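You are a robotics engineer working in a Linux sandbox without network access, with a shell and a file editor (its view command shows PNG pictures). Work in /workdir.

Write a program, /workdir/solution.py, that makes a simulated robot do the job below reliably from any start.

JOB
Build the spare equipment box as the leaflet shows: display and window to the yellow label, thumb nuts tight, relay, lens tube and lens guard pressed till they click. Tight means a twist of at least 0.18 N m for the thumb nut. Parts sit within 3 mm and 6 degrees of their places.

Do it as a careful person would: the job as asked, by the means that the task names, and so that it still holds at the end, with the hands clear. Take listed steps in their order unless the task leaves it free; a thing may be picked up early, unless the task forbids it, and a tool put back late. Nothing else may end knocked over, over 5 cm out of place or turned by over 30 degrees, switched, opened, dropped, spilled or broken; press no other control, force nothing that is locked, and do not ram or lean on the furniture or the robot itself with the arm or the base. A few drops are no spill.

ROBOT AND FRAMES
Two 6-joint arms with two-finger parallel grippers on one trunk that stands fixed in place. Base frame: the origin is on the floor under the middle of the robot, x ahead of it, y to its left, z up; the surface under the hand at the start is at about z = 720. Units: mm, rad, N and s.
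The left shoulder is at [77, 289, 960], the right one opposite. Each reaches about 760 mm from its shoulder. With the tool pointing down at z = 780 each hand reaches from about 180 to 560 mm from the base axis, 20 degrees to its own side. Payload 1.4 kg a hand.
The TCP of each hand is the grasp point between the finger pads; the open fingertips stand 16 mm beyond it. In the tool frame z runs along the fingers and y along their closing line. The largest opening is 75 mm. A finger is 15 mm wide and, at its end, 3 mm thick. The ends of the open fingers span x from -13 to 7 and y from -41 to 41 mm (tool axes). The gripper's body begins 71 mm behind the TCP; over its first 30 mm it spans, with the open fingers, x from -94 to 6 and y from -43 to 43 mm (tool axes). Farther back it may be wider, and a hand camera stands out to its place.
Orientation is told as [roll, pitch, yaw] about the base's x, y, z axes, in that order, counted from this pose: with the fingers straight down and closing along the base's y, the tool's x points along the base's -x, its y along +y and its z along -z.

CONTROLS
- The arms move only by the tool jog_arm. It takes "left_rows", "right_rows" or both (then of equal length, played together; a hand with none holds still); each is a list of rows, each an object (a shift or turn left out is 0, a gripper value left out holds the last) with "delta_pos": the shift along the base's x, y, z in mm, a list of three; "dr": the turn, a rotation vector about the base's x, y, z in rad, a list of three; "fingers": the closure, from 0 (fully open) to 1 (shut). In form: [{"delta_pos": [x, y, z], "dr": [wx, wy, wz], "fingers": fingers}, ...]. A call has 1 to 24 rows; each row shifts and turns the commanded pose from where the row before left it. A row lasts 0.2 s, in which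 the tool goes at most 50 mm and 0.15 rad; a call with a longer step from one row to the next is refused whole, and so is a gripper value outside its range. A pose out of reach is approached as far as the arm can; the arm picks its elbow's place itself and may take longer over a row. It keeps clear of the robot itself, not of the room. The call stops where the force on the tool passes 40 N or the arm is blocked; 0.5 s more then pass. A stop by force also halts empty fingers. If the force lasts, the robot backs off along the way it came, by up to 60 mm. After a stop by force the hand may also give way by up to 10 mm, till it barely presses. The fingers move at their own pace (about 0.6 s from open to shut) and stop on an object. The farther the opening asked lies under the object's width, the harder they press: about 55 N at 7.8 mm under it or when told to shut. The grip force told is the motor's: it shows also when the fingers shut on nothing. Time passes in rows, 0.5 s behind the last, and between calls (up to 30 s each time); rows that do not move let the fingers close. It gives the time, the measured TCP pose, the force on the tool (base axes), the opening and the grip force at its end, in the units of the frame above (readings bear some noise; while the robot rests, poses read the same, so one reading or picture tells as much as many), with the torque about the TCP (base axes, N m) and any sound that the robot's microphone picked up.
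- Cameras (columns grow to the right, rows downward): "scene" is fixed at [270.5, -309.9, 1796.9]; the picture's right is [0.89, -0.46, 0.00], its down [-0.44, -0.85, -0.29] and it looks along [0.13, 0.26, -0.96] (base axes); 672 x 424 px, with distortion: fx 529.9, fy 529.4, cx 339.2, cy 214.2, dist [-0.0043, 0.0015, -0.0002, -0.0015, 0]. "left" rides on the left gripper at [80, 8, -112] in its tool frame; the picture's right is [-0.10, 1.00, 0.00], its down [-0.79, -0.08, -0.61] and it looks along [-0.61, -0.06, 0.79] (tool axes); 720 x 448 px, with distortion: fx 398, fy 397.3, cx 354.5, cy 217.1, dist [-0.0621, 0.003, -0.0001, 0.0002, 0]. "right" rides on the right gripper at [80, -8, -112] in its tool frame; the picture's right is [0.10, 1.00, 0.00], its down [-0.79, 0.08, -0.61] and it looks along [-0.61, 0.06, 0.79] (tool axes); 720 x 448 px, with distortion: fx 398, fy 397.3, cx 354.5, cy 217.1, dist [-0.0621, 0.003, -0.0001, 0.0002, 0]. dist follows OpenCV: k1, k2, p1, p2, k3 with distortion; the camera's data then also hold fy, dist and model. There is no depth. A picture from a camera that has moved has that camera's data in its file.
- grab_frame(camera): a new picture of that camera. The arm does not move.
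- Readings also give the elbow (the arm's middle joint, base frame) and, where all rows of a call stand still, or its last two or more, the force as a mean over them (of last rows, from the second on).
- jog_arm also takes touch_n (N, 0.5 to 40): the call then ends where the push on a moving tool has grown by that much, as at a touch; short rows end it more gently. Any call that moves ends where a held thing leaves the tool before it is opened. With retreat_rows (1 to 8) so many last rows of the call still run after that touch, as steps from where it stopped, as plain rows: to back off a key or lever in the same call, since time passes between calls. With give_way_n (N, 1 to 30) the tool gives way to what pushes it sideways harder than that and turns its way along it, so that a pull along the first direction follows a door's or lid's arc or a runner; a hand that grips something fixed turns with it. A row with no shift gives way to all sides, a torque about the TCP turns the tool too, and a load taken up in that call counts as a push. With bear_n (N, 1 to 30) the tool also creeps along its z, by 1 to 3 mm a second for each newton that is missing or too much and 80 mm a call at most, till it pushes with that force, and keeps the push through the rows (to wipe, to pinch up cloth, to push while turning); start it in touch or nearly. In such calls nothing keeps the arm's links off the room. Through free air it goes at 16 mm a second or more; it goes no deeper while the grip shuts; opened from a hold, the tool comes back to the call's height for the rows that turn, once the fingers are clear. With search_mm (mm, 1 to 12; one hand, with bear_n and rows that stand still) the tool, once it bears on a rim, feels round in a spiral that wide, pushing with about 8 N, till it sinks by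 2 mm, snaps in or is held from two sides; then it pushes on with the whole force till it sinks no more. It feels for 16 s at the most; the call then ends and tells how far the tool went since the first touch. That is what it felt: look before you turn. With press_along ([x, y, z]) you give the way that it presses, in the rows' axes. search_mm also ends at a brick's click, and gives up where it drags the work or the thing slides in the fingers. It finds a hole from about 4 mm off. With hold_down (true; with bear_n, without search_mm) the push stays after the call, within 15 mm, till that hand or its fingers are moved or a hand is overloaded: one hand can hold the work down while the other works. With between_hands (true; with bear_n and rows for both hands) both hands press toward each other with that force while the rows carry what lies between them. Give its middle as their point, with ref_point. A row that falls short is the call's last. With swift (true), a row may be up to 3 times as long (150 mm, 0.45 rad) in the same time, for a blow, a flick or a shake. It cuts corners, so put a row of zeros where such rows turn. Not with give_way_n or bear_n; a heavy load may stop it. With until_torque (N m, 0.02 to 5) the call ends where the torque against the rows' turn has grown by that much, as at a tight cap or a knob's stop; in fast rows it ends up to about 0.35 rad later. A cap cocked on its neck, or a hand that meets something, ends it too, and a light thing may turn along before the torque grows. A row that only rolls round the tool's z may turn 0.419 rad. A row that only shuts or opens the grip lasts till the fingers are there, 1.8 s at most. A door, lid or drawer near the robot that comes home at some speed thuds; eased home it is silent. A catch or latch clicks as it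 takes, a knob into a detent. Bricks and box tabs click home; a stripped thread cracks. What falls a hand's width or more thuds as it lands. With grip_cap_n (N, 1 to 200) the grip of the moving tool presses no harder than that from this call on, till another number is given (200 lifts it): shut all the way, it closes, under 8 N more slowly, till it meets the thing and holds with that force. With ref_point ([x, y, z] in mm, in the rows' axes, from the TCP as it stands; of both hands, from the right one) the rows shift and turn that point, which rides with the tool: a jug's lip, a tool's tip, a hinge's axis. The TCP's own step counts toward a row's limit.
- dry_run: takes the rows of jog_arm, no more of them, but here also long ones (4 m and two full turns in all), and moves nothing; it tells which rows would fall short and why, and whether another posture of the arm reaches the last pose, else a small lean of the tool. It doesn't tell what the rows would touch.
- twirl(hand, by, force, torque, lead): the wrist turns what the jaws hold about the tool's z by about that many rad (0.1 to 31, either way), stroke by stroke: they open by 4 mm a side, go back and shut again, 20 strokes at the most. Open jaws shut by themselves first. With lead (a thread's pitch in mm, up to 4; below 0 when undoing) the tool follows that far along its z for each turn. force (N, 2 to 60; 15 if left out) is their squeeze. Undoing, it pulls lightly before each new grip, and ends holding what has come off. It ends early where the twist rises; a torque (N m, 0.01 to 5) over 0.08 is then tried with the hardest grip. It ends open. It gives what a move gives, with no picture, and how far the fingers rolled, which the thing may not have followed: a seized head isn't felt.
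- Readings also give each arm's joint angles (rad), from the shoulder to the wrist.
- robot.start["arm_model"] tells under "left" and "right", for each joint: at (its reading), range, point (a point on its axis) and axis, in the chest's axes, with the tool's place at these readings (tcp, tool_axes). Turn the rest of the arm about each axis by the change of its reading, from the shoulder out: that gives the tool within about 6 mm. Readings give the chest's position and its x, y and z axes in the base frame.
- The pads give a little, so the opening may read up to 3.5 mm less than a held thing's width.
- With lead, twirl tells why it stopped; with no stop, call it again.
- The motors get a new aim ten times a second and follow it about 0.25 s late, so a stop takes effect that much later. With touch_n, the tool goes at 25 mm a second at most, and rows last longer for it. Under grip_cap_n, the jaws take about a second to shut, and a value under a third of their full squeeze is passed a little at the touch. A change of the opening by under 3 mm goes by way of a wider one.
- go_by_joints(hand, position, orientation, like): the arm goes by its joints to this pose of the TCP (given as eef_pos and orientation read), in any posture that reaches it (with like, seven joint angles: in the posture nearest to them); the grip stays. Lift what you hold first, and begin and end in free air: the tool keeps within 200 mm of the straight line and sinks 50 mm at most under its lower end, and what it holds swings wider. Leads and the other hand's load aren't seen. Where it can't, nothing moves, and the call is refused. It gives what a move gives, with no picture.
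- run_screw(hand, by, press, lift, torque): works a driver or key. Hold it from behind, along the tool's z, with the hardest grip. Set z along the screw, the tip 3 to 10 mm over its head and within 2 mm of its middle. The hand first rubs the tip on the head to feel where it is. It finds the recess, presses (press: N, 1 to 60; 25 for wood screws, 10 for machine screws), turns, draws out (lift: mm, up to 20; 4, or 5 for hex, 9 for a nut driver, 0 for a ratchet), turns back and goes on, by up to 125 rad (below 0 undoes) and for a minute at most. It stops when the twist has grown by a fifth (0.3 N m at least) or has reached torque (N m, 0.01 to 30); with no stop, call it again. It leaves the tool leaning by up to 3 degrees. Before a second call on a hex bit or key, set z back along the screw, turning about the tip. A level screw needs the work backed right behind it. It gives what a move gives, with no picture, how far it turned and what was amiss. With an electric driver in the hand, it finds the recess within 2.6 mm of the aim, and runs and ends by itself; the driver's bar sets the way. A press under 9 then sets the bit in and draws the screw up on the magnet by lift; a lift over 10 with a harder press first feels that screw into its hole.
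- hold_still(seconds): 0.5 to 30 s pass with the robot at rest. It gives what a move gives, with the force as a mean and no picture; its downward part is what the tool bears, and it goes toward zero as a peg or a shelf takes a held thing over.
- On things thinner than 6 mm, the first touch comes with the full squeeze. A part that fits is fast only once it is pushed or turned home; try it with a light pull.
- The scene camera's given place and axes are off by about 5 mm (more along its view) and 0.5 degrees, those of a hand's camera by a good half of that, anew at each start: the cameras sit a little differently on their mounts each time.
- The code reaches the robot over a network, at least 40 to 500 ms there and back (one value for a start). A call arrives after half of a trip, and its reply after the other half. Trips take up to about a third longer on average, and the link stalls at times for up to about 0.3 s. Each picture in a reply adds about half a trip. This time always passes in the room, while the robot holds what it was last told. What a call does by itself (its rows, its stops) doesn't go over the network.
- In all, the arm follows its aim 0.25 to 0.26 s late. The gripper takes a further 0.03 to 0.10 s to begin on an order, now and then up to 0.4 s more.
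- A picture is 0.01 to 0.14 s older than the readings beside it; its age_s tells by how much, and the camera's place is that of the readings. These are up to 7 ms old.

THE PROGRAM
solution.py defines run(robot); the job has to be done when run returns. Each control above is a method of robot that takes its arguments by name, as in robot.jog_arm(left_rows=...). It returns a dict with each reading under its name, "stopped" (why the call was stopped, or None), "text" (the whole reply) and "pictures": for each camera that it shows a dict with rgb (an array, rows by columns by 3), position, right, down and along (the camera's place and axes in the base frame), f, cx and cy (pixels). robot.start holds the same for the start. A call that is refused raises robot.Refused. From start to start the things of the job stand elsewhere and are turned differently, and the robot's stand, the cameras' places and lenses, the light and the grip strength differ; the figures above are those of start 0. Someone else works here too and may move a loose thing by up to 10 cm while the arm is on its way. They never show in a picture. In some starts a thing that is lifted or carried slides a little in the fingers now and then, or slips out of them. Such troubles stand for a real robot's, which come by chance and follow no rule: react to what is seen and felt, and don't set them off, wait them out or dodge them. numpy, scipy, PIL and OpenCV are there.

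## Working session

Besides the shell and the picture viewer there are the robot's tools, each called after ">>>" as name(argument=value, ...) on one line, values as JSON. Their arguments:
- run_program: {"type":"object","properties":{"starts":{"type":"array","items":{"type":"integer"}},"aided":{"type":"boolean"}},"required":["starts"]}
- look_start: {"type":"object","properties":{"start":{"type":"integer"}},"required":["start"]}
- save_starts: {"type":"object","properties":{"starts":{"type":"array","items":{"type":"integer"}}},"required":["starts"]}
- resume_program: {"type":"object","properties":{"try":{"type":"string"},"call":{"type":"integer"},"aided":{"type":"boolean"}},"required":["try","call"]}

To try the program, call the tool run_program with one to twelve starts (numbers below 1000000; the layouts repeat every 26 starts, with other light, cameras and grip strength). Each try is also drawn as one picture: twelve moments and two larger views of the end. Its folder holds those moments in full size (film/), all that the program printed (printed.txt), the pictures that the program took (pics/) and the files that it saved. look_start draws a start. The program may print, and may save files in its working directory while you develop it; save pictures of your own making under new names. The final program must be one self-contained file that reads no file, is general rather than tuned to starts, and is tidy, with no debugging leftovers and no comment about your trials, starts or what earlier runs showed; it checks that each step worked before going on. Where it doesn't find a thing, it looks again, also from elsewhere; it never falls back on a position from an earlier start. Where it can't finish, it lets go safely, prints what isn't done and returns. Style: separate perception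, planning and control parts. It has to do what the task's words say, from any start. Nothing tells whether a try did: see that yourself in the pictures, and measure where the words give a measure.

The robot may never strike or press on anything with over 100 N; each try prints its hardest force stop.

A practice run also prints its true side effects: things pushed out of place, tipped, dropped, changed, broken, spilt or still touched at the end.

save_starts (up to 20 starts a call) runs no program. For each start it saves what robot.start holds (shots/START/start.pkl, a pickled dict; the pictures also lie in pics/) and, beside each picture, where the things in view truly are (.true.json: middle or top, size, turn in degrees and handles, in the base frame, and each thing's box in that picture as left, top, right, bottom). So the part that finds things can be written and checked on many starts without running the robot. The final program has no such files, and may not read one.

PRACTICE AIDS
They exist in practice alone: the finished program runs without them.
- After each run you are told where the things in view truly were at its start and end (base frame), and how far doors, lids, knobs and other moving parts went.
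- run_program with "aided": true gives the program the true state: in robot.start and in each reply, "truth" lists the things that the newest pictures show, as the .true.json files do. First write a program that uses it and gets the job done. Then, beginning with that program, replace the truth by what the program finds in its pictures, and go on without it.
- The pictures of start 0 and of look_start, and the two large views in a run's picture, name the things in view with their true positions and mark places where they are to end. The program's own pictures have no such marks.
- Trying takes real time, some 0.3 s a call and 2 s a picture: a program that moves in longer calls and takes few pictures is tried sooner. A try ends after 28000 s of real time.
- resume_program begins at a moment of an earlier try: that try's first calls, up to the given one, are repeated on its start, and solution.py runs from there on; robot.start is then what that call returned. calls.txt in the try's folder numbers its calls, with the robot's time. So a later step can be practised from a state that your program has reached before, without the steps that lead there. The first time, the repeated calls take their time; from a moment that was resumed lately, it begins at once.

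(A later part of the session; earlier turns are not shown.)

```bash
cd /workdir; cat src/k_room.py src/l_grips.py
```

```text
# ======================================================================================
# Planning: free space
# ======================================================================================

FIXED = "fixed"
ROBOT_BODY = [Box((-100, -425, 0), (170, 425, 155)), Cylinder(70, 0, 300, 60, 300), Cylinder(70, 0, 300, 60, -300)]
# Clearances: level, upright.
FINGER_MARGIN, BODY_MARGIN, TRAVEL_MARGIN = (2, 1.4), (7, 5), (16, 14)


def disc(radius):
    return cv2.getStructuringElement(cv2.MORPH_ELLIPSE, (2 * int(radius) + 1,) * 2)


def floor_cells(points):
    """Rows and columns on the floor's grid."""
    cells = np.clip(np.round(FLOOR.cells(points)).astype(int), 0, np.array(FLOOR.size) - 1)
    return cells[..., 1], cells[..., 0]


def paint_hull(image, corners, value, grow=0):
    outline = cv2.convexHull(np.round(FLOOR.cells(corners) * 16).astype(np.int32))
    cv2.fillConvexPoly(image, outline, value, shift=4)
    if grow:
        cv2.polylines(image, [outline], True, value, 2 * grow, shift=4)


class Clutter:
    """What is not part of the job: how high it stands over the table, and where the table is bare.

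    The rim of low clutter is mostly its blind side, so the fingers may go there if they have to."""

    def __init__(self, heights, bare):
        self.plain, self.bare = heights.astype(np.uint16), bare.copy()
        for solid in ROBOT_BODY:
            paint_hull(self.plain, solid.corners(), solid.corners()[:, 2].max())
        self.heights = {level: cv2.dilate(self.plain, disc(level)) for level, _ in (FINGER_MARGIN, BODY_MARGIN, TRAVEL_MARGIN)}
        self.with_rim = self.heights[FINGER_MARGIN[0]]
        self.heights[FINGER_MARGIN[0]] = np.where(self.with_rim > 50, self.with_rim, cv2.erode(self.plain, disc(7)))

    def grazed(self, points):
        """How many points lie in the clutter, its rim included."""
        return int((points[:, 2] - FINGER_MARGIN[1] < TABLE_Z + self.with_rim[floor_cells(points)]).sum())

    def round(self, corners):
        """The clutter round a part with these corners. What the part covers lies lower than it does."""
        covered = np.zeros_like(self.bare)
        paint_hull(covered, corners, 1)
        return Clutter(self.plain * (1 - covered), self.bare) if self.plain[covered > 0].any() else self

    def berth(self):
        """For each cell, the distance to the nearest clutter that is more than a low rail."""
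        return cv2.distanceTransform((self.plain < 50).astype(np.uint8), cv2.DIST_L2, 5)

    def rim(self):
        """Points along the outline of all that stands on the table."""
        outlines = cv2.findContours((self.with_rim > 0).astype(np.uint8), cv2.RETR_LIST, cv2.CHAIN_APPROX_NONE)[0]
        places = FLOOR.place(*np.vstack([np.zeros((1, 2))] + [outline[::8, 0] for outline in outlines]).T)
        return np.column_stack([places, np.full(len(places), TABLE_Z)])


class Room:
    """Height maps of the table with parts on it. What clears them also clears them from straight above."""

    def __init__(self, clutter, poses):
        self.clutter, self.poses = clutter, poses
        hulls = [(pose(hull), thing) for thing, pose in poses.items() for hull in thing.shape.hulls]
        hulls.sort(key=lambda entry: entry[0][:, 2].max())
        self.owners = [FIXED] + [thing for _, thing in hulls]
        self.tops = np.array([TABLE_Z] + [corners[:, 2].max() for corners, _ in hulls])
        self.maps = {level: np.zeros(FLOOR.size[::-1], np.uint8) for level in clutter.heights}
        for (level, image), (number, (corners, _)) in itertools.product(self.maps.items(), enumerate(hulls, 1)):
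            paint_hull(image, corners, number, level)

    def blockers(self, points, margin):
        """The parts that come within the margin of these points; FIXED stands for all else."""
        level, gap = margin
        cells, low = floor_cells(points), points[:, 2] - gap
        numbers = self.maps[level][cells]
        found = {self.owners[n] for n in np.unique(numbers[low < self.tops[numbers]])}
        return found | ({FIXED} if (low < TABLE_Z + self.clutter.heights[level][cells]).any() else set())

    def hand_blockers(self, side, tool, opening):
        return self.blockers(tool(finger_points(opening)), FINGER_MARGIN) | self.blockers(tool(body_points(side)), BODY_MARGIN)

    def tidied(self):
        """The room without the small loose parts."""
        return Room(self.clutter, {thing: pose for thing, pose in self.poses.items() if thing.where == "built" or is_large(thing.kind)})

    def clearance(self, reserved=()):
        """For each cell, the distance to the nearest part, clutter, table edge or reserved hull."""
        free = (self.clutter.bare & (self.maps[FINGER_MARGIN[0]] == 0)).astype(np.uint8)
        for corners in reserved:
            paint_hull(free, corners, 0)
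        return cv2.distanceTransform(free, cv2.DIST_L2, 5)


@functools.cache
def one_finger():
    points = []
    for z in np.concatenate([np.arange(FINGER_TIP, -20, -3), np.arange(-20, -66, -5)]):
        far, thick = (np.interp(-z, -FINGER[:, 0], FINGER[:, n]) for n in (1, 2))
        step = 3.5 if z > -20 else 6
        points += [(x, y, z) for x in np.linspace(far, FINGER_FRONT, int((FINGER_FRONT - far) / step) + 2)
                   for y in np.linspace(0, thick, int(thick / step) + 2)]
    return np.array(points)


def finger_points(opening):
    finger = one_finger() + (0, opening / 2, 0)
    return np.vstack([finger, finger * (1, -1, 1)])


@functools.cache
def body_points(side):
    """Points on the gripper's body, the wrist, the camera's stalk and the camera."""
    x, y, _ = MOUNTS[side].p
    cube = MOUNTS[side](Box((-10, -10, -20), (10, 10, 0)).skin(10))
    boxes = Box((-94, -45, -101), (6, 45, -68)), Box((-84, -40, -205), (-4, 40, -101)), Box((0, y - 8, -140), (x, y + 8, -120))
    return np.vstack([cube, *(box.skin(12) for box in boxes)])


def hand_touches(side, tool, opening, shape, pose):
    """Whether the open hand comes too near to this one shape."""
    local = pose.inv() @ tool
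    return (shape.distance(local(finger_points(opening))).min() < 1.2
            or shape.distance(local(body_points(side))).min() < 6)


# ======================================================================================
# Planning: paths
# ======================================================================================

def joints_for(belief, side, tool):
    """The joint readings at which the hand truly has this pose, or None if it can't."""
    found = belief.joints_at(side, tool)
    return found[1] if found and all(map(within_limits, found)) else None


def between(a, b, share):
    return Pose(a.p + share * (b.p - a.p), rot_of(share * vector_of(b.R @ a.R.T)) @ a.R)


def lifted(belief, side, tool, level):
    """The pose raised to at least this level, and drawn in or out until the arm reaches it with no less ease."""
    bearing, _ = polar_of(side, tool.p)
    found = belief.joints_at(side, tool)
    if found and level <= tool.p[2]:
        return tool
    elbow = min(EASY_ELBOW, found[1][2] - 0.03) if found else EASY_ELBOW
    for back in sorted(range(-100, 200, 10), key=abs):
        raised = tool.raised(max(level - tool.p[2], 0)).shifted(rot_z(bearing) @ (-back, 0, 0))
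        joints = joints_for(belief, side, raised)
        if joints is not None and joints[2] > elbow:
            return raised
    return None


def viewpoints(belief, point, distance=330.0, rolls=(0.0, 0.9, -0.9), tilt=0.0):
    """Sides and tool poses from which a point shows well above the fingers, those nearest to the tilt first."""
    found = []
    for side, roll in itertools.product(SIDES, rolls):
        for lean in sorted(np.arange(-0.15, 0.8, 0.075), key=lambda lean: abs(lean - tilt)):
            axes = tool_axes(polar_of(side, point)[0] + roll, lean)
            tool = Pose(point - axes @ (MOUNTS[side].p + distance * rot_y(-0.45)[:, 2]), axes)
            joints = joints_for(belief, side, tool)
            if joints is not None and joints[2] > EASY_ELBOW and 200 < tool.p[0] < 640 and tool.p[2] > TABLE_Z + 125:
                found.append((abs(lean - tilt) + 0.1 * abs(roll), side, tool))
                break
    return [entry[1:] for entry in sorted(found, key=lambda entry: entry[0])]


def side_views(belief, pose):
    """Viewpoints from which a part's front or back shows, those that face it most squarely first."""
    views = viewpoints(belief, pose.p + 15 * UP, 300.0, (0.0, 0.7, -0.7, 1.4, -1.4), 0.3)
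    return sorted(views, key=lambda view: -abs(unit(pose.inv()(view[1](MOUNTS[view[0]].p)))[1]))


def plan_route(belief, room, side, start, goal, opening, load=()):
    """The lowest clear way across: the poses over start and goal between which the joints turn evenly.

    load holds the corners of what is carried, in the tool's frame."""
    cloud = np.vstack([finger_points(opening)[::3], body_points(side)[::2], np.reshape(load, (-1, 3))])
    for level in np.arange(max(start.p[2], goal.p[2]) - 60, 1080, 15):
        ends = [lifted(belief, side, tool, level) for tool in (start, goal)]
        if None in ends:
            break
        a, b = (belief.joints_at(side, tool)[0] for tool in ends)
        across = (belief.frame(side) @ forward(side, q) for q in np.linspace(a, b, int(np.abs(b - a).max() / 0.03) + 2))
        slanted = [between(tool, end, share) for tool, end in zip((start, goal), ends)
                   for share in (0.25, 0.5, 0.75) if norm(tool.p[:2] - end.p[:2]) > 1]
        if not (any(room.blockers(tool(cloud), TRAVEL_MARGIN) for tool in across)
                or any(room.blockers(tool(cloud), FINGER_MARGIN) for tool in slanted)):
            return ends
    return None


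# ======================================================================================
# Planning: grips
# ======================================================================================

@dataclass(frozen=True)
class Hold:
    """Where a part can be pinched. The fingers stay above `floor` and go `ahead` of the point `at`.

    `across` is their closing line, if only one fits."""
    width: float
    floor: float
    across: float = None
    at: tuple = (0.0, 0.0)
    cost: float = 0.0
    ahead: float = 0.0


ALONG_X, ALONG_Y = 0.0, np.pi / 2
HOLDS = {
    "damper": [Hold(20, 3.5)],
    "sleeve": [Hold(14, 22), Hold(14, 31, cost=0.5)],
    "nut": [Hold(25, 4.5)],
    "cell": [Hold(14, 14)],
    "drier": [Hold(18, 14)],
    "relay": [Hold(18, 14, ALONG_Y), Hold(24, 14, ALONG_X, ahead=3.5)],
    "tube": [Hold(16, 7)],
    "guard": [Hold(26, 3.5)],
    "gauge": [Hold(39.5, 18, ALONG_Y), Hold(9.5, 37, cost=3)],
    "plate": [Hold(46.7, 6.5, ALONG_Y, GAUGE_SEAT), Hold(23.4, 6.5, at=DRIER_SEAT, cost=3),
              Hold(19.6, 6.5, at=CELL_SEAT, cost=3), Hold(3.5, 6.5, ALONG_X, (-36.8, -26.0), 5), Hold(3.5, 6.5, ALONG_X, (36.8, -26.0), 5)],
    "hood": [Hold(15, 53, ALONG_Y, (0.0, HOOD_HANDLE_Y)), Hold(44, 53, ALONG_X, (0.0, HOOD_HANDLE_Y), cost=0.5)],
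    "bracket": [Hold(5, 27, at=stud) for stud in STUDS],
}
ORIENTED = ("plate", "gauge", "hood")
TILTS = np.radians([0, 10, 20, 28, 35, 41, 46, *range(50, 69, 2)])
BUILD_TILTS = TILTS[:1]
# Tilts a quarter turn apart at which both the camera and the gripper's body clear the table.
TIPPED = {np.radians(a): np.radians(b) for a, b in ((52, -38), (-38, 52))}
LOWEST_PINCH = 11.5
NUT_REST, NUT_PITCH, NUT_OPENING = 6.0, 1.0, 35.0
HEADINGS = np.radians(np.arange(-105, 106, 15))
PICK_GAPS, RELEASE_GAPS = (10.0, 6.5, 4.0), (5.0, 3.0)


@dataclass
class Grip:
    """A hand's way to hold a part at one pose.

    `up` is the direction in the part's frame that points up at rest, `clear` how far the hand must rise to be over the part."""
    side: str
    hold: Hold
    tilt: float
    heading: float
    tool: Pose
    opening: float
    up: np.ndarray
    clear: float
    blockers: set
    cost: float
    key: tuple


def holds_at(kind, pose):
    """The frame in which a part at this pose has its holds, and the holds. The frame leans as the part does."""
    if not toppled(pose):
        return pose, HOLDS[kind]
    level = levelled(kind, pose)
    on_head = level.lean > 2
    x, y, _ = level.R[:, 0 if on_head else 2]
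    frame = upright(*footing(kind, level), np.arctan2(y, x))
    length, width, height = np.ptp(frame.inv()(level(SHAPES[kind].corners)), axis=0)
    floor = max(height / 2, LOWEST_PINCH) - 9.5
    holds = [Hold(width, floor)] if on_head and HOLDS[kind][0].across is None else [
        Hold(width, floor, ALONG_Y), Hold(length, floor, ALONG_X, cost=0 if on_head else 4)]
    return pose @ level.inv() @ frame, [hold for hold in holds if hold.width < FULL_OPENING - 10]


def grip_tool(hold, frame, heading, tilt):
    lean = tipping(UP, frame.R[:, 2]) if frame.lean > 1e-3 else np.eye(3)
    axes = lean @ tool_axes(heading, tilt)
    height = hold.floor + 7 * np.cos(tilt) + 6.5 * abs(np.sin(tilt))
    return Pose(frame((*hold.at, height)) + lean @ rot_z(heading)[:, 0] * hold.ahead - axes @ PINCH, axes)


def make_grip(belief, room, thing, pose, side, hold, heading, tilt, tool, gaps, rise):
    """This grip with its best opening, or None if the arm can't take it and rise from it.

    Two grips with the same key hold a part in the same way."""
    joints = [joints_for(belief, side, tool.raised(z)) for z in (0, rise)]
    if any(q is None for q in joints):
        return None
    bend = min(q[2] for q in joints) - STRAIGHT_ELBOW
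    cost = hold.cost + 3 * abs(tilt) + 0.3 * joints[0][5] ** 2 + abs(joints[0][4]) + 6 * max(0.55 - bend, 0)
    key = side, hold, tilt, round(np.degrees(heading - pose.yaw)) % 360 if thing.kind in ORIENTED else 0
    clear = pose(thing.shape.corners)[:, 2].max() - tool(one_finger())[:, 2].min() + 4
    if hand_touches(side, tool, hold.width + 3, thing.shape, pose):
        return None
    best, when_shut = None, room.blockers(tool(finger_points(hold.width)), FINGER_MARGIN)
    for number, gap in enumerate(gaps):
        opening = min(hold.width + 2 * gap, FULL_OPENING)
        blockers = room.hand_blockers(side, tool, opening) | when_shut
        if FIXED not in blockers and not hand_touches(side, tool, opening, thing.shape, pose):
            hindrance = 10 * len(blockers) + np.sqrt(room.clutter.grazed(tool(finger_points(opening))))
            grip = Grip(side, hold, tilt, heading, tool, opening, resting_up(thing.kind, pose), clear, blockers, cost + number + hindrance, key)
            best = grip if best is None or grip.cost < best.cost else best
            if not hindrance:
                break
    return best


def headings_for(side, hold, frame, turns=HEADINGS):
    if hold.across is None:
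        return polar_of(side, frame((*hold.at, 0)))[0] + turns
    return frame.yaw + hold.across + np.array([-1, 1]) * np.pi / 2


def grips_with(belief, room, thing, pose, holds, tilts, gaps, rise, turns=HEADINGS, most=3):
    """The grips with these holds, the best first: for each heading, the first tilts that the arm can take."""
    frame, grips = holds_at(thing.kind, pose)[0], []
    for side, hold in itertools.product(SIDES, holds):
        for heading in headings_for(side, hold, frame, turns):
            made = (make_grip(belief, room, thing, pose, side, hold, heading, tilt, grip_tool(hold, frame, heading, tilt), gaps, rise)
                    for tilt in tilts)
            grips += itertools.islice(filter(None, made), most)
    return sorted(grips, key=lambda grip: grip.cost)


def grips_at(belief, room, thing, pose, tilts=TILTS, gaps=PICK_GAPS, rise=50.0):
    """The plain grips that can take the part at this pose or leave it there, the best first."""
    return grips_with(belief, room, thing, pose, holds_at(thing.kind, pose)[1], tilts, gaps, rise)


def can_be_freed(grip):
    return all(other.where == "table" and other.kind != "bracket" for other in grip.blockers)


def picks_for(belief, room, thing):
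    """The grips that can take a part where it is, the best first.

    One that is hemmed in, or at the end of the arm's reach, is tried in more ways and with the very fingertips."""
    pose = belief.pose(thing)
    grips = grips_at(belief, room, thing, pose)
    if any(map(can_be_freed, grips)):
        return grips
    frame, holds = holds_at(thing.kind, pose)
    if not is_large(thing.kind):
        top = frame.inv()(pose(thing.shape.hulls[0]))[:, 2].max()
        holds = [replace(hold, floor=max(hold.floor, top - 9), ahead=ahead, cost=hold.cost + abs(ahead))
                 for hold in holds for ahead in (0.0, -5.0)]
    return grips_with(belief, room, thing, pose, holds, [*TILTS, *-TILTS[1:5]], PICK_GAPS, 30.0, np.radians(np.arange(-112, 113, 8)), None)


def tipping_grips(belief, room, thing, pose):
    """The grips with which a toppled part can be tipped a quarter turn towards upright, the best first."""
    frame, holds = holds_at(thing.kind, pose)
    grips = []
    for side, hold, tilt in itertools.product(SIDES, holds, TIPPED):
        for heading in headings_for(side, hold, frame):
            tool = grip_tool(hold, frame, heading, tilt)
            quarter = tool_axes(heading, TIPPED[tilt]) @ tool.R.T
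            after = head_up(thing.kind, resting(thing.kind, quarter @ pose.R, np.zeros(3)))
            if after.lean < levelled(thing.kind, pose).lean - 0.7:
                tool = tool.shifted(max(LOWEST_PINCH - after(thing.shape.middle)[2], 0) * quarter[2])
                grips.append(make_grip(belief, room, thing, pose, side, hold, heading, tilt, tool, PICK_GAPS, 40.0))
    return sorted(filter(None, grips), key=lambda grip: grip.cost)


def followed(grip, planned, pose):
    """The tool's pose for a grip that was planned with the part at another pose."""
    if grip.hold.across is None:
        return grip.tool.shifted(pose((*grip.hold.at, 0)) - planned((*grip.hold.at, 0)))
    return pose @ planned.inv() @ grip.tool


def nut_tool(side, pose, angle):
    """The tool's pose on a nut, rolled by an angle from the arm's bearing."""
    return grip_tool(HOLDS["nut"][0], pose.raised(0.5), polar_of(side, pose.p)[0] + angle, 0.0)


def roll_angle(side, tool, pose):
    """The angle by which a tool on a nut is rolled from the arm's bearing."""
    return wrap(np.arctan2(-tool.R[1, 0], -tool.R[0, 0]) - polar_of(side, pose.p)[0])


def can_roll(belief, side, pose, angle):
    joints = joints_for(belief, side, nut_tool(side, pose.raised(NUT_REST), angle))
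    return joints is not None and joints[2] > STRAIGHT_ELBOW + 0.2


def roll_range(belief, side, pose):
    """The least and the greatest angle to which the hand can roll round a nut at this pose."""
    def limit(angles):
        return max(itertools.takewhile(lambda angle: can_roll(belief, side, pose, angle), angles), key=abs, default=angles[0])

    return limit(np.linspace(-0.4, -1.6, 13)), limit(np.linspace(0.4, 1.6, 13))


def best_by_key(grips):
    return {grip.key: grip for grip in reversed(grips) if not grip.blockers}


# ======================================================================================
# Planning: carrying a part
# ======================================================================================

SPOT_GRID = Grid((230, -680), (710, 640), 12).points.reshape(-1, 2)
EASY_REACH, UPRIGHT_REACH = (260.0, 450.0), 462.0


@dataclass
class Move:
    """One hand takes a part with one grip and leaves it at a pose with the matching one."""
    thing: Thing
    pick: Grip
    place: Grip
    pose: Pose


def free_spots(room, thing, giver, takers, reserved, near, crowd=(), most=14):
    """Places on the table for a part, within the giver's reach and as near to a taker as may be.

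    The way there from `near` had best not cross the clutter, and the spot be free of the small parts in `crowd`."""
    radius, way = thing.shape.radius, SPOT_GRID - near[:2]
    spare = room.clearance(reserved)[floor_cells(SPOT_GRID)] - radius
    berth = room.clutter.berth[floor_cells(near[:2] + np.linspace(0, 1, 15)[:, None, None] * way)]
    reach = {side: np.linalg.norm(SPOT_GRID - ARM_BASE[side][:2], axis=1) for side in SIDES}
    awkward = {side: np.abs(r - np.clip(r, *EASY_REACH)) for side, r in reach.items()}
    cost = (np.minimum.reduce([awkward[side] for side in takers]) / 10 + awkward[giver] / 40
            + np.maximum(min(45, 900 / radius + 15) - spare, 0) / 5 + np.linalg.norm(way, axis=1) / 200
            + np.maximum(np.minimum(berth[0], radius + 15) - berth.min(0), 0) / 6
            + sum(1.5 * (np.linalg.norm(SPOT_GRID - place[:2], axis=1) < radius + 12) for place in crowd))
    spots = []
    for n in np.argsort(cost):
        if spare[n] > 10 and all(norm(SPOT_GRID[n] - spot) > 35 for spot in spots):
            spots.append(SPOT_GRID[n])
            if len(spots) == most:
                break
    return spots


def table_places(belief, room, thing, pose, pick, spot, tilt):
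    """The ways in which a part held with this grip can be put down at a spot with this tilt, the best first."""
    for turn in sorted(HEADINGS, key=abs):
        heading = polar_of(pick.side, spot)[0] + turn
        there = resting(thing.kind, tool_axes(heading, tilt) @ pick.tool.R.T @ pose.R, np.array([*spot, TABLE_Z]))
        place = make_grip(belief, room, thing, there, pick.side, pick.hold, heading, tilt, there @ pose.inv() @ pick.tool, RELEASE_GAPS[:1], 50.0)
        if place and not place.blockers:
            yield Move(thing, pick, place, there)


def table_move(belief, room, thing, picks, suits=None, takers=SIDES, reserved=(), tipped=False):
    """A move with one of these grips to a free spot, and to a pose that suits what comes next; or None.

    For a large part, small ones may have to be cleared from that spot."""
    pose, among = belief.pose(thing), room.tidied() if is_large(thing.kind) else room
    crowd = [place.p for other, place in room.poses.items() if other not in among.poses]
    for pick in sorted(best_by_key(picks).values(), key=lambda grip: grip.cost + 4 * (grip.side not in takers))[:5]:
        for spot in free_spots(among, thing, pick.side, takers, reserved, pose.p, crowd):
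            for move in table_places(belief, among, thing, pose, pick, spot, TIPPED[pick.tilt] if tipped else pick.tilt):
                if suits is None or suits(among, head_up(thing.kind, move.pose)):
                    return move
                if pick.hold.across is None and thing.kind not in ORIENTED and not toppled(move.pose):
                    break
    return None


def in_the_way(room, move):
    """The parts that keep a part from being put down as planned."""
    floor = move.pose(move.thing.shape.skin) * (1, 1, 0) + (TABLE_Z + 6) * UP
    return (room.blockers(floor, BODY_MARGIN) | room.hand_blockers(move.place.side, move.place.tool, move.place.opening)) - {FIXED}


def return_move(belief, room, thing, grip, load):
    """The move that puts a held part on a free spot the way it was taken up, or None."""
    pose = grip.tool @ load
    pose = Pose(pose.p, tipping(pose.R @ grip.up, UP) @ pose.R)
    grip = replace(grip, tool=pose @ load.inv())
    spots = free_spots(room, thing, grip.side, [grip.side], (), pose.p)
    return next((move for spot in spots for move in table_places(belief, room, thing, pose, grip, spot, grip.tilt)), None)


def righting_move(belief, room, thing):
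    """The next move towards standing a part up that leans or has toppled, or None; and the grips that were thought of."""
    def can_go_on(among, pose):
        return not toppled(pose) or best_by_key(tipping_grips(belief, among, thing, pose))

    move = table_move(belief, room, thing, tipping_grips(belief, room, thing, belief.pose(thing)), can_go_on, tipped=True)
    picks = picks_for(belief, room, thing)
    return move or table_move(belief, room, thing, picks, can_go_on) or table_move(belief, room, thing, picks), picks


def seating_move(belief, room, thing, pose, places):
    """The next move towards one of these grips on a seat at this pose, or None; and the grips that were thought of."""
    def can_go_on(among, there):
        return (min(polar_of(side, there.p)[1] for side in takers) < UPRIGHT_REACH + 60
                and set(places) & set(best_by_key(grips_at(belief, among, thing, there, BUILD_TILTS))))

    picks, takers = picks_for(belief, room, thing), {grip.side for grip in places.values()}
    moves = [Move(thing, pick, places[key], pose) for key, pick in best_by_key(picks).items() if key in places]
    if moves:
        return min(moves, key=lambda move: move.pick.cost + move.place.cost), picks
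    return places and table_move(belief, room, thing, picks, can_go_on, takers), picks
```

```bash
cd /workdir; cat src/m_drag.py src/n_leaflet.py src/p_hand.py
```

```text
# ======================================================================================
# Planning: drawing the bracket within reach
# ======================================================================================

NEAREST_STUD = 230.0
FRICTION_RADIUS = 72.0
DRAG_GRID = Grid((260, -420), (580, 420), 16).points.reshape(-1, 2)


@dataclass
class Drag:
    """A straight pull at one stud: the bracket's poses and the grips on the way, and the parts in the way."""
    poses: list
    grips: list
    blockers: set
    cost: float


def swept(poses):
    """The hulls that the bracket needs free on its way through these poses, and round the last one."""
    corners = [pose(SHAPES["bracket"].hulls[0] * (1.2, 1.35, 1)) for pose in poses]
    return [np.vstack(pair) for pair in zip(corners, corners[1:])] + [poses[-1](SHAPES["bracket"].hulls[0] * (1.2, 1.9, 1))]


def dragged(pose, stud, target, steps):
    """The bracket's poses while a stud is pulled straight to target; its middle trails behind."""
    arm = pose.R @ (*stud, 0)
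    start = (pose.p + arm)[:2]
    way, shares = target - start, np.linspace(0, 1, steps)
    course, length = np.arctan2(way[1], way[0]), norm(arm)
    lag = wrap(np.arctan2(arm[1], arm[0]) - course)
    lags = 2 * np.arctan(np.tan(lag / 2) * np.exp(-shares * norm(way) * length / (FRICTION_RADIUS ** 2 + length ** 2)))
    middles = start + np.outer(shares, way) - length * np.column_stack([np.cos(course + lags), np.sin(course + lags)])
    return [upright(x, y, pose.p[2], pose.yaw + a - lag) for (x, y), a in zip(middles, lags)] if abs(lag) < 1.7 else []


def site_cost(pose, parts, spare=0.0):
    """For each part, about how many extra moves it takes with the bracket here, and the cost of seats out of reach.

    parts holds each part's place and radius. The studs leave the fingers only two headings at the relay's seat."""
    points = pose([(x, y, 0) for x, y in [*STUDS, GAUGE_SEAT, (0, HOOD_HANDLE_Y), RELAY_SEAT]])[:, :2]
    bases = np.array([ARM_BASE[side][:2] for side in SIDES])
    beyond = np.linalg.norm(points[:, None] - bases, axis=-1) - UPRIGHT_REACH + spare
    able = beyond[4:].max(0) <= max(beyond[4:].max(0).min(), 0)
    distance = np.linalg.norm(parts[:, None, :2] - bases[able], axis=-1).min(1)
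    moves = np.where(distance < 490, 0, np.where(distance < 620, 1, np.where(parts[:, 2] > 60, 5, 1.5)))
    roll = min(abs(wrap(pose.yaw + heading - polar_of(side, points[-1])[0]))
               for side in itertools.compress(SIDES, able) for heading in (0, -np.pi / 2))
    short = max(beyond.min(1).max(), NEAREST_STUD + spare - points[:, 0].min(), 50 * (roll - 1.7) + spare)
    return moves, (50 + short if short > 0 else 0) + 2 * (not able.all())


def sweep_blockers(poses, points, owners):
    """The owners of the points that the bracket comes nearer to than it is, and nearer than is safe."""
    base, hit = SHAPES["bracket"].solids[0], np.zeros(len(points), bool)
    gaps = [base.distance(pose.inv()(points) * (1, 1, 0) + 10 * UP) for pose in poses]
    for pose, gap in zip(poses, gaps):
        hit |= gap < np.minimum(4 + 0.2 * norm(pose.p - poses[0].p), 18).clip(max=gaps[0] - 1)
    return set(owners[hit])


def drag_grips(belief, room, bracket, hold, poses):
    """The best grips, all with one tilt, that keep a stud in hand along these poses."""
    def grip(side, tilt, pose, turn, rise=90.0):
        heading = polar_of(side, pose((*hold.at, 0)))[0] + turn
        return make_grip(belief, room, bracket, pose, side, hold, heading, tilt, grip_tool(hold, pose, heading, tilt), PICK_GAPS[:1], rise)

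    def best_turn(side, tilt, pose):
        grips = {turn: grip(side, tilt, pose, turn) for turn in HEADINGS[2:-2]}
        return min((turn for turn in grips if grips[turn]), key=lambda turn: grips[turn].cost, default=None)

    for tilt, side in itertools.product(TILTS[:8], sorted(SIDES, key=lambda side: polar_of(side, poses[0].p)[1])):
        first = best_turn(side, tilt, poses[0])
        last = None if first is None else best_turn(side, tilt, poses[-1])
        if last is not None:
            grips = [grip(side, tilt, pose, turn, 0.0) for pose, turn in zip(poses, np.linspace(first, last, len(poses)))]
            if all(grips) and grips[0].cost < 3 * tilt + 1.5 + 10 * len(grips[0].blockers):
                return grips
    return None


def hemmed_in(belief, clutter, site):
    """The small parts that could not be taken with ease any more once the box stands at this pose."""
    room = Room(clutter, {belief.of_kind("bracket")[0]: site, belief.of_kind("hood")[0]: site.raised(HOOD_SEAT_Z)})
    near = [thing for thing in belief.standing() if thing.where == "table" and not is_large(thing.kind)
            and norm((belief.pose(thing).p - site.p)[:2]) < 170]
    return {thing for thing in near if not best_by_key(grips_at(belief, room, thing, belief.pose(thing), gaps=PICK_GAPS[:2]))}


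def plan_drag(belief, room, bracket):
    """The pull that saves the most work, or None if the bracket is best left where it is."""
    loose = [thing for thing in belief.standing() if thing.where == "table" and thing is not bracket]
    parts = np.array([(*belief.pose(thing).p[:2], thing.shape.radius) for thing in loose]).reshape(-1, 3)
    outlines = [belief.pose(thing)(thing.shape.edges(1e4 * UP, 8.0)[0]) for thing in loose] + [room.clutter.rim()]
    owners = np.repeat(np.array(loose + [FIXED], object), [len(outline) for outline in outlines])
    points, pose = np.vstack(outlines), belief.pose(bracket)
    pulls = []
    for hold, target in itertools.product(HOLDS["bracket"], DRAG_GRID - (40, 0)):
        ends = dragged(pose, hold.at, target, 2)
        if ends and (room.clutter.bare[floor_cells(ends[1](0.85 * bracket.shape.hulls[0]))]).all():
            moves, cost = site_cost(ends[1], parts, spare=10.0)
            pulls.append((cost + 1.5 + norm(ends[1].p - pose.p) / 200, moves, hold, target))
    pulls.sort(key=lambda pull: pull[0] + pull[1].sum())
    moves, cost = site_cost(pose, parts)
    drags = [Drag([], [], set(), cost + moves.sum())]
    for cost, moves, hold, target in pulls:
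        if cost + moves.sum() > drags[-1].cost:
            break
        poses = dragged(pose, hold.at, target, int(norm(target - pose((*hold.at, 0))[:2]) / 20) + 2)
        blockers = sweep_blockers(poses, points, owners)
        cost += sum(max(n, 4 if is_large(thing.kind) else 1.2) if thing in blockers else n for thing, n in zip(loose, moves))
        grips = FIXED not in blockers and cost < drags[-1].cost - 0.3 and drag_grips(belief, room, bracket, hold, poses)
        if grips:
            drags.append(Drag(poses, grips, blockers.union(*(grip.blockers for grip in grips)), cost))
    return drags[-1] if drags[-1].poses else None


# ======================================================================================
# Planning: the leaflet
# ======================================================================================

@dataclass(frozen=True)
class Seat:
    """A part's place on another one, how far above it the two first meet, and how it is made fast."""
    kind: str
    base: str
    at: tuple
    entry: float
    finish: str = "rest"


LEAFLET = [
    [Seat("damper", "bracket", (x, y, 20.0), 82.0) for x, y in STUDS],
    [Seat("plate", "bracket", (0.0, 0.0, 35.0), 67.0)],
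    [Seat("gauge", "plate", (*GAUGE_SEAT, 4.4), 9.0)],
    [Seat("relay", "plate", (*RELAY_SEAT, 4.4), 9.0, "click")],
    [Seat("cell", "plate", (*CELL_SEAT, 4.4), 10.0)],
    [Seat("drier", "plate", (*DRIER_SEAT, 4.4), 10.0)],
    [Seat("tube", "gauge", (0.0, 0.0, 35.4), 6.5, "click")],
    [Seat("sleeve", "bracket", (x, y, 39.5), 62.5) for x, y in STUDS],
    [Seat("hood", "bracket", (0.0, 0.0, HOOD_SEAT_Z), 16.5)],
    [Seat("nut", "bracket", (x, y, 88.5), 13.5, "screw") for x, y in STUDS],
    [Seat("guard", "tube", (0.0, 0.0, 16.4), 7.5, "click")],
]


def seat_pose(belief, seat):
    return belief.pose(belief.of_kind(seat.base)[0]) @ Pose(seat.at)


def nearest_fit(kind, pose, yaw):
    """Of all turns in which the part sits right at this pose, the one nearest to yaw."""
    turn = 0.0 if kind in ORIENTED else yaw - pose.yaw
    return pose @ Pose(R=rot_z(turn - wrap(turn, np.pi) if kind == "relay" else turn))


def seats_for(belief, thing):
    """The poses at which a loose part would lie had it fallen into a seat of its kind."""
    seats = [seat for step in LEAFLET for seat in step if seat.kind == thing.kind and belief.of_kind(seat.base)[0] in belief.assembly()]
    return [seat_pose(belief, seat).raised(rise) for seat in seats if occupant(belief, seat) in (None, thing)
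            for rise in ((0,) if seat.finish == "rest" else (0, 5))]


def occupant(belief, seat):
    """The part that stands in this seat, past its rim and turned the right way, or None."""
    goal = seat_pose(belief, seat)
    for thing in belief.of_kind(seat.kind):
        pose = belief.pose(thing)
        if (thing in belief.standing() and thing.lie is None and norm((pose.p - goal.p)[:2]) < 3.5 and -4 < pose.p[2] - goal.p[2] < seat.entry
                and abs(wrap(pose.yaw - nearest_fit(seat.kind, goal, pose.yaw).yaw)) < 0.1):
            return thing
    return None


def seat_grips(belief, room, thing, seat, pose, rise):
    """By their keys, the grips with which a part can be held at this pose on its seat and made fast there."""
    grips = grips_at(belief, room, thing, pose, BUILD_TILTS, RELEASE_GAPS, rise)
    sides = [side for side in SIDES if seat.finish != "screw" or can_roll(belief, side, pose, 0.0)]
    return best_by_key([grip for grip in grips if grip.side in sides])


def next_move(belief, room_without, seat, pose):
    """The next move towards filling a seat at this pose, or None; the part it is about, and its grips."""
    options = []
    for thing in sorted((t for t in belief.of_kind(seat.kind) if t.where == "table"), key=lambda t: norm(belief.pose(t).p - pose.p)):
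        room = room_without(thing)
        if thing.lie is None:
            move, picks = seating_move(belief, room, thing, pose, seat_grips(belief, room, thing, seat, pose, seat.entry + 25))
        else:
            move, picks = righting_move(belief, room, thing)
        options.append((move, thing, picks))
        if move and move.pose is pose:
            return options[-1]
    return max(options, key=lambda option: (bool(option[0]), bool(option[2])))


# ======================================================================================
# Control: one hand
# ======================================================================================

ROWS_PER_CALL = 24
# The longest step of a row: mm, rad.
FAST, CARRY, NEAR, SLOW = (45.0, 0.14), (32.0, 0.1), (16.0, 0.06), (4.0, 0.02)
LEAD_IN = np.array([0.012, 0, 0, 0, 0.01, 0.03])


class Trouble(Exception):
    """A step did not go as planned."""


def paced(path, pace):
    """Poses along path(0 to 1) that start and end softly and keep within the pace."""
    poses = [path(share) for share in np.linspace(0, 1, 9)]
    steps = max(max(norm(b.p - a.p) / pace[0], norm(vector_of(b.R @ a.R.T)) / pace[1]) for a, b in zip(poses, poses[1:]))
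    count = int(8 * 1.4 * steps) + 1
    times = np.arange(1, count + 1) / count
    return [path(share) for share in 0.3 * times + 0.7 * (1 - np.cos(np.pi * times)) / 2]


def eased(side, readings):
    """The readings after the first, with more rows wherever a nearly straight elbow would turn fast."""
    joints = [inverse(side, reading) for reading in readings]
    elbows = [STRAIGHT_ELBOW if q is None else q[2] for q in joints]
    rows = []
    for a, b, before, after in zip(readings, readings[1:], elbows, elbows[1:]):
        count = int(abs(after - before) / 0.05) + 1 if min(before, after) < EASY_ELBOW else 1
        rows += [between(a, b, (n + 1) / count) for n in range(count)]
    return rows + rows[-1:] * (2 if min(elbows[-6:]) < EASY_ELBOW else 0)


class Hand:
    """Moves one arm. It is given true poses and works out the readings that belong to them."""

    def __init__(self, robot, side, belief):
        self.robot, self.side, self.belief = robot, side, belief
        self.thing, self.grip, self.seen_load, self.held_width, self.camera_twists = None, None, None, 0.0, []
        self.take(robot.start)
        self.command, self.parked, self.safe_level = self.read, False, 0.0

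    def listen(self, reply):
        heard = [line for line in reply["text"].splitlines() if "heard" in line]
        if self.thing and any(sound in line for line in heard for sound in ("snap", "click")):
            self.thing.fast = True
        return reply

    def take(self, reply):
        self.read, self.joints = tool_of(self.side, reply), joints_of(self.side, reply)
        self.opening = reply[self.side + "_opening"]
        self.belief.note_joints(self.side, self.joints)

    @property
    def tool(self):
        return self.belief.true_tool(self.side, self.read, self.joints)

    @property
    def load(self):
        """The held part's pose in the tool's frame."""
        return self.belief.mount(self.side) @ self.seen_load

    @property
    def carried(self):
        """The held part's pose."""
        return self.tool @ self.load

    def tool_for(self, pose):
        """The tool's pose at which the held part has this one."""
        return pose @ self.load.inv()

    def reading_for(self, tool):
        found = self.belief.joints_at(self.side, tool)
        return forward(self.side, found[1]) if found else self.read @ self.tool.inv() @ tool

    def jog(self, rows, **options):
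        """Plays rows, after which the command is where the tool stands. Notices if the load has gone."""
        reply = self.listen(self.robot.jog_arm(**{self.side + "_rows": rows}, **options))
        self.take(reply)
        self.command, self.parked = self.read, False
        if self.thing and (self.opening < self.held_width - 4 or "left the tool" in (reply["stopped"] or "")):
            thing, self.thing, pose = self.thing, None, self.carried
            self.belief.put(thing, upright(*pose(thing.shape.middle)[:2], yaw=pose.yaw), "lost")
            thing.misses = DOUBTED
            raise Trouble(f"the {thing.kind} slipped from the fingers")
        return reply

    def play(self, readings, fingers=None, **options):
        """Plays a row for each reading. Gives the last reply."""
        poses = [self.command, *readings]
        rows = [{"delta_pos": (b.p - a.p).tolist(), "dr": vector_of(b.R @ a.R.T).tolist()} for a, b in zip(poses, poses[1:])]
        if fingers is not None:
            rows[0]["fingers"] = float(np.clip(1 - fingers / FULL_OPENING, 0, 1))
        for first in range(0, len(rows), ROWS_PER_CALL):
            reply = self.jog(rows[first:first + ROWS_PER_CALL], **options)
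            if reply["stopped"] or "out of reach" in reply["text"]:
                return reply
        if "bear_n" not in options:
            self.command = poses[-1]
        return reply

    def line(self, start, tool, pace):
        """The readings for a straight move from the reading `start` to the true pose `tool`."""
        q = inverse(self.side, start)
        first = self.belief.true_tool(self.side, start, self.joints if q is None else q)
        return paced(lambda share: self.reading_for(between(first, tool, share)), pace)

    def swing(self, start, tool, pace):
        """The readings for a move in which the joints turn evenly."""
        a, b = inverse(self.side, start), inverse(self.side, self.reading_for(tool))
        if a is None or b is None:
            return self.line(start, tool, pace)
        return paced(lambda share: forward(self.side, a + share * (b - a)), pace)

    def glide(self, readings, fingers=None):
        """A move through free air. A stretched arm is moved gently and given time to come to rest."""
        reply = self.play(eased(self.side, [self.command, *readings]), fingers)
        if reply["stopped"] or norm(self.read.p - readings[-1].p) > 25:
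            raise Trouble(f"the {self.side} hand did not get to its place: {reply['stopped'] or 'out of reach'}")
        self.command = between(self.command, self.read, 0.6)

    def move(self, tool, pace=NEAR, fingers=None):
        self.glide(self.line(self.command, tool, pace), fingers)

    def stroke(self, goal, depth=0.0):
        """Comes down to the reading `goal` and on by depth, always from the same side, as the joints have play."""
        top = goal.raised(10)
        aside = forward(self.side, inverse(self.side, top) + LEAD_IN)
        rows = [self.command.raised(max(top.p[2] - self.command.p[2], 0))] * 2 + [aside, aside, between(aside, top, 0.6), top]
        rows += [goal.raised(height) for height in np.linspace(10, -depth, int(depth / 3.5) + 4)[1:]]
        return self.play(rows) if depth else self.glide(rows)

    def travel(self, ends, goal, fingers=None):
        """Up to the first end, across to the second and down to the goal."""
        pace = CARRY if self.thing else FAST
        readings = self.line(self.command, ends[0], pace)
        readings += self.swing(readings[-1], ends[1], pace)
        self.safe_level = 0.0
        self.glide(readings + self.line(readings[-1], goal, pace), fingers)
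        self.safe_level = goal.p[2]

    def rise(self, height):
        """Goes straight up by this height, or as far as the arm reaches."""
        for by in np.arange(height, 3, -6):
            if joints_for(self.belief, self.side, self.tool.raised(by)) is not None:
                return self.move(self.tool.raised(by))

    def press(self, force):
        """Presses down with this force, then takes most of the strain off the soft arm again."""
        self.play([self.command] * 10, bear_n=force)
        self.play([self.command.raised(force / 3)] * 2)
        self.command = self.read

    def set_fingers(self, opening, **options):
        return self.play([self.command] * 2, opening, **options)

    def picture(self):
        """Takes a picture. The camera's told pose is off by a steady twist, but else it is the newest reading."""
        data = self.listen(self.robot.grab_frame(camera=self.side))["pictures"][self.side]
        told, camera = told_camera(data), self.read @ MOUNTS[self.side]
        self.camera_twists.append([*(camera.p - told.p), *vector_of(camera.R @ told.R.T)])
        self.read = told.moved(np.median(self.camera_twists, 0), told.p) @ MOUNTS[self.side].inv()
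        picture = Picture(self.side, data, self.read, self.joints, self.opening)
        mask_gripper(picture, self.belief.mount(self.side))
        self.belief.aim(picture)
        return picture
```

```bash
cd /workdir; cat src/q_watcher.py src/r_builder.py
```

```text
# ======================================================================================
# Control: moving about and looking
# ======================================================================================

# Tool poses as polar_tool takes them: bearing, radius, height, tilt, roll.
PARK = (-0.9, 250, 980)
SURVEY_VIEWS = [(-1.0, 260, 970, 0, 0.3), (-0.65, 230, 980, 0, 0), (-0.3, 215, 950, -0.2, 0), (0.15, 230, 980, 0, 0),
                (0.5, 215, 950, -0.2, 0), (0.95, 230, 980, 0, 0), (0.9, 330, 930, 0.3, 0.6), (0.6, 380, 950, 0.25, 0),
                (0.6, 420, 910, 0, -1.3), (0.55, 520, 900, 0.55, 0), (0.1, 520, 900, 0.55, 0), (0.15, 420, 910, 0, 1.3),
                (0.1, 380, 950, 0.25, 0), (-0.35, 520, 900, 0.55, 0), (-0.45, 380, 950, 0.25, 0)]


class Watcher:
    """Both hands and what their cameras have learnt of the table."""

    def __init__(self, robot):
        self.belief = Belief()
        self.hands = {side: Hand(robot, side, self.belief) for side in SIDES}
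        self.clutter, self.table_colours, self.scans = Clutter(*np.zeros((2, *FLOOR.size[::-1]), np.uint8)), {}, 0

    def one(self, kind):
        return self.belief.of_kind(kind)[0]

    def room(self, without=None):
        clutter = self.clutter.round(self.belief.pose(without)(without.shape.corners)) if without else self.clutter
        return Room(clutter, {thing: self.belief.pose(thing) for thing in self.belief.standing([without])})

    def travel(self, hand, goal, opening=None):
        """Takes one hand to a pose in free air, with the other hand out of the way."""
        for other in self.hands.values():
            if other is not hand:
                self.park(other)
        self.cross(hand, goal, opening)

    def route(self, hand, goal, opening=None):
        load = hand.load(hand.thing.shape.skin) if hand.thing else ()
        return plan_route(self.belief, self.room(), hand.side, hand.tool, goal, max(hand.opening, opening or 0), load)

    def cross(self, hand, goal, opening=None):
        ends = self.route(hand, goal, opening)
        if ends is None:
            raise Trouble("there is no clear way for the arm")
        hand.travel(ends, goal, opening)

    def park(self, hand):
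        if not hand.parked:
            self.cross(hand, polar_tool(hand.side, *PARK))
            hand.parked = True

    def look(self, hand, ignored=()):
        """Takes a picture and learns from it; a second one if it agrees badly. Gives it and each seen part's score."""
        for last in (False, True):
            picture, kept = hand.picture(), (self.belief.mean.copy(), self.belief.cov.copy())
            picture.table = self.table_colours.get(hand.side)
            held = [(hand.thing.shape, picture.pose @ hand.seen_load)] if hand.thing else []
            scores = self.belief.observe(picture, held, ignored)
            if last or overall(scores) > 0.3 or sum(count for _, count in scores.values()) < 50:
                break
            self.belief.mean, self.belief.cov = kept
            self.belief.shake(hand.side, 3)
        for thing, (score, count) in scores.items():
            thing.misses = 0 if score > 0.4 else thing.misses + (score < 0.2 and count > 25)
        if hand.thing:
            hand.seen_load = picture.pose.inv() @ follow_load(picture, hand.thing.shape, picture.pose @ hand.seen_load).pose
        return picture, scores

    def looks_from(self, views, ignored=()):
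        """Takes a picture from each viewpoint to which there is a clear way, as far as pictures are asked for."""
        for side, tool in views:
            if self.route(self.hands[side], tool):
                self.travel(self.hands[side], tool, 0)
                yield self.look(self.hands[side], ignored)[0]

    def scan(self):
        """Pictures of the whole table from both hands, each time from somewhat other bearings."""
        turn, self.scans = 0.15 * np.sin(2.0 * self.scans), self.scans + 1
        return list(self.looks_from((side, polar_tool(side, bearing + turn, *rest)) for side in SIDES for bearing, *rest in SURVEY_VIEWS))

    def survey(self):
        """Learns the hands' errors, the places of the parts and what else stands on the table."""
        for _ in range(3):
            pictures = self.scan()
            self.table_colours = {side: table_colour([p for p in pictures if p.side == side]) for side in SIDES}
            for picture in pictures:
                picture.table = self.table_colours[picture.side]
            if map_table(self.belief, pictures):
                break
        else:
            raise Trouble("the bracket is not to be found")
        self.clutter = Clutter(*clutter_map(pictures, self.belief.placed(self.belief.standing())))
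        for thing in self.belief.standing():
            self.face(thing, pictures)
        if any(thing.where == "lost" for thing in self.belief.things):
            self.search_table()
            self.clutter = Clutter(*clutter_map(pictures, self.belief.placed(self.belief.standing())))

    def search_table(self):
        """Looks over the whole table again for the parts that are lost."""
        lost = [thing for thing in self.belief.things if thing.where == "lost"]
        pictures = self.scan()
        for thing in lost:
            fit = locate(self.belief, pictures, thing, WORK_AREA, LOW_LEVELS)
            if fit.weight > FOUND:
                self.adopt(thing, fit.pose, pictures)

    def seek(self, thing, radius=110.0):
        """Looks for a part round the place where it was, from several sides, and else all over the table."""
        centre, pictures = footing(thing.kind, self.belief.pose(thing)), []
        grid = Grid(centre[:2] - radius - thing.shape.radius, centre[:2] + radius + thing.shape.radius)
        ignored = self.belief.assembly() if thing.kind == "bracket" else [thing]
        for picture in self.looks_from(viewpoints(self.belief, centre)[:5], ignored):
            pictures.append(picture)
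            if len(pictures) > 1:
                fit = locate(self.belief, pictures, thing, grid, levels_near(self.belief, thing), seats_for(self.belief, thing))
                if fit.weight > (0.5 if len(pictures) < 4 else FOUND):
                    return self.adopt(thing, fit.pose, pictures)
        thing.where, thing.misses = "lost", 0
        self.search_table()

    def adopt(self, thing, pose, pictures):
        """Takes a part to be at a pose where these pictures show it. The bracket takes along what is built on it."""
        if thing.kind == "bracket":
            old = self.belief.pose(thing)
            pose = upright(*pose.p, old.yaw + wrap(pose.yaw - old.yaw, np.pi))
            self.belief.move_assembly(pose)
        else:
            self.belief.put(thing, pose)
        self.belief.observe(pictures[-1])
        self.face(thing, pictures)

    def face(self, thing, pictures):
        """Makes sure on which side a part has its front, if it has one, and looks from there if need be."""
        def evidence_in(some):
            return front_evidence(list(some), thing.kind, self.belief.pose(thing), self.belief.placed(self.belief.standing([thing])))

        if thing.kind in FRONTS and thing.lie is None:
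            evidence = evidence_in(pictures)
            for view in side_views(self.belief, self.belief.pose(thing))[:5]:
                if abs(evidence) < 1.5:
                    evidence += evidence_in(self.looks_from([view]))
            if abs(evidence) < 0.5:
                thing.misses = DOUBTED
            elif evidence < 0:
                self.belief.turn_round(thing)

    def find_strays(self):
        """Seeks each loose part that has fallen or has failed to show where it was believed to be."""
        for thing in self.belief.things:
            if thing.where in ("lost", "table") and thing.misses >= DOUBTED:
                self.seek(thing)
        self.need("bracket")

    def need(self, kind):
        """Makes sure that a loose part of this kind is known."""
        for thing in sorted(self.belief.of_kind(kind), key=lambda thing: thing.where != "table"):
            if thing.where == "lost":
                self.seek(thing)
            if thing.where == "table":
                return
        raise Trouble(f"the {kind} is not to be found")


# ======================================================================================
# Control: taking and leaving parts
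# ======================================================================================

class Mover(Watcher):
    """Takes parts and puts them elsewhere on the table."""

    def reach_for(self, thing, grip):
        """Brings the open fingers round a part, looking on the way."""
        hand, planned = self.hands[grip.side], self.belief.pose(thing)
        self.travel(hand, lifted(self.belief, hand.side, grip.tool, grip.tool.p[2] + grip.clear + 30) or grip.tool.raised(grip.clear), grip.opening)
        for height in (grip.clear, 0):
            score, count = self.look(hand)[1].get(thing, (0, 0))
            if score < 0.3 and count > 8:
                thing.misses = DOUBTED
                raise Trouble(f"the {thing.kind} is not where it was")
            hand.move(followed(grip, planned, self.belief.pose(thing)).raised(height))
        return hand

    def grasp(self, thing, grip):
        """Shuts the fingers on a part and learns how it sits in them."""
        hand = self.reach_for(thing, grip)
        self.look(hand)
        hand.set_fingers(0)
        if abs(hand.opening - grip.hold.width + 1) > 4:
            hand.set_fingers(grip.opening)
            thing.misses = DOUBTED
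            raise Trouble(f"the fingers missed the {thing.kind}")
        self.belief.loosen([thing], 1.5, 1.5)
        picture, _ = self.look(hand)
        hand.thing, hand.seen_load, hand.held_width = thing, picture.pose.inv() @ self.belief.pose(thing), hand.opening
        hand.grip, thing.where = grip, "held"
        return hand

    def pick(self, thing, grip):
        hand = self.grasp(thing, grip)
        thing.fast = False
        hand.rise(20)
        return hand

    def let_go(self, hand, pose, where, opening):
        """Opens the fingers; the part is then taken to be at this pose."""
        thing, hand.thing = hand.thing, None
        self.belief.put(thing, pose, where, *((0.7, 0.5) if where == "built" else (2.0, 1.5)))
        hand.set_fingers(opening)

    def put_down(self, move):
        hand, had_fallen = self.hands[move.pick.side], move.thing.lie is not None
        self.travel(hand, hand.tool_for(move.pose.raised(20)))
        self.look(hand)
        hand.move(hand.tool_for(move.pose.raised(3)))
        hand.move(hand.tool_for(move.pose.raised(-1.5)), SLOW)
        self.let_go(hand, Pose((*hand.carried.p[:2], move.pose.p[2]), move.pose.R), "table", move.place.opening)
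        hand.rise(move.place.clear + 11)
        score, count = self.look(hand)[1].get(move.thing, (0, 0))
        if had_fallen or (score < 0.4 and count > 8):
            self.seek(move.thing, 60.0)

    def carry(self, move):
        """Takes a part to another spot on the table; or, if parts are in the way there, one of those."""
        for other in in_the_way(self.room(move.thing), move):
            return self.clear_away(other, [move.pose(move.thing.shape.corners * 1.3)], [move.thing])
        self.pick(move.thing, move.pick)
        self.put_down(move)

    def set_aside(self, hand):
        """Puts what a hand holds down on a free spot, the way it was taken up."""
        move = return_move(self.belief, self.room(), hand.thing, hand.grip, hand.load)
        if move is None:
            raise Trouble(f"there is no free spot for the {hand.thing.kind}")
        self.put_down(move)

    def make_way(self, thing, picks, reserved=(), busy=()):
        """Clears away a part that keeps the fingers from this one."""
        for grip in picks:
            if grip.blockers and can_be_freed(grip) and grip.blockers.isdisjoint(busy):
                return self.clear_away(min(grip.blockers, key=lambda other: other.shape.radius), reserved, (*busy, thing))
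        raise Trouble(f"the {thing.kind} is out of reach")

    def clear_away(self, thing, reserved=(), busy=()):
        room = self.room(thing)
        picks = picks_for(self.belief, room, thing)
        move = table_move(self.belief, room, thing, picks, reserved=reserved)
        if move:
            self.carry(move)
        else:
            self.make_way(thing, picks, reserved, busy)

    def draw_bracket(self):
        """Pulls the bracket by a stud to where the hands reach it well, once the way and the place are clear."""
        bracket = self.one("bracket")
        for _ in range(12):
            self.find_strays()
            drag = plan_drag(self.belief, self.room(bracket), bracket)
            poses = drag.poses if drag else [self.belief.pose(bracket)]
            blockers = hemmed_in(self.belief, self.clutter, poses[-1]) | (drag.blockers if drag else set())
            for thing in sorted(blockers, key=lambda other: self.belief.pose(other).p[0]):
                self.clear_away(thing, swept(poses))
            if not drag:
                return
            if not blockers:
                self.pull(bracket, drag)

    def pull(self, bracket, drag):
        hand = self.reach_for(bracket, drag.grips[0])
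        bracket.misses = DOUBTED
        hand.set_fingers(0, grip_cap_n=18)
        try:
            readings = [hand.command]
            for grip in drag.grips[1:]:
                goal = hand.reading_for(grip.tool)
                readings += [between(readings[-1], goal, share) for share in (0.5, 1)]
            if not hand.play(eased(hand.side, readings))["stopped"]:
                behind = np.clip((readings[-1].p - hand.read.p) * (1, 1, 0), -25, 25)
                hand.play([hand.command.shifted(behind * share) for share in (0.25, 0.5, 0.75, 1)])
            hand.move(hand.tool, SLOW)
        finally:
            hand.set_fingers(drag.grips[-1].opening, grip_cap_n=200)
        stud = np.array([*drag.grips[0].hold.at, 0])
        pose = min(drag.poses, key=lambda pose: norm(pose(stud) - hand.tool(PINCH)))
        self.belief.put(bracket, pose.shifted((hand.tool(PINCH) - pose(stud)) * (1, 1, 0)))
        hand.rise(90)
        self.seek(bracket, 50)
```

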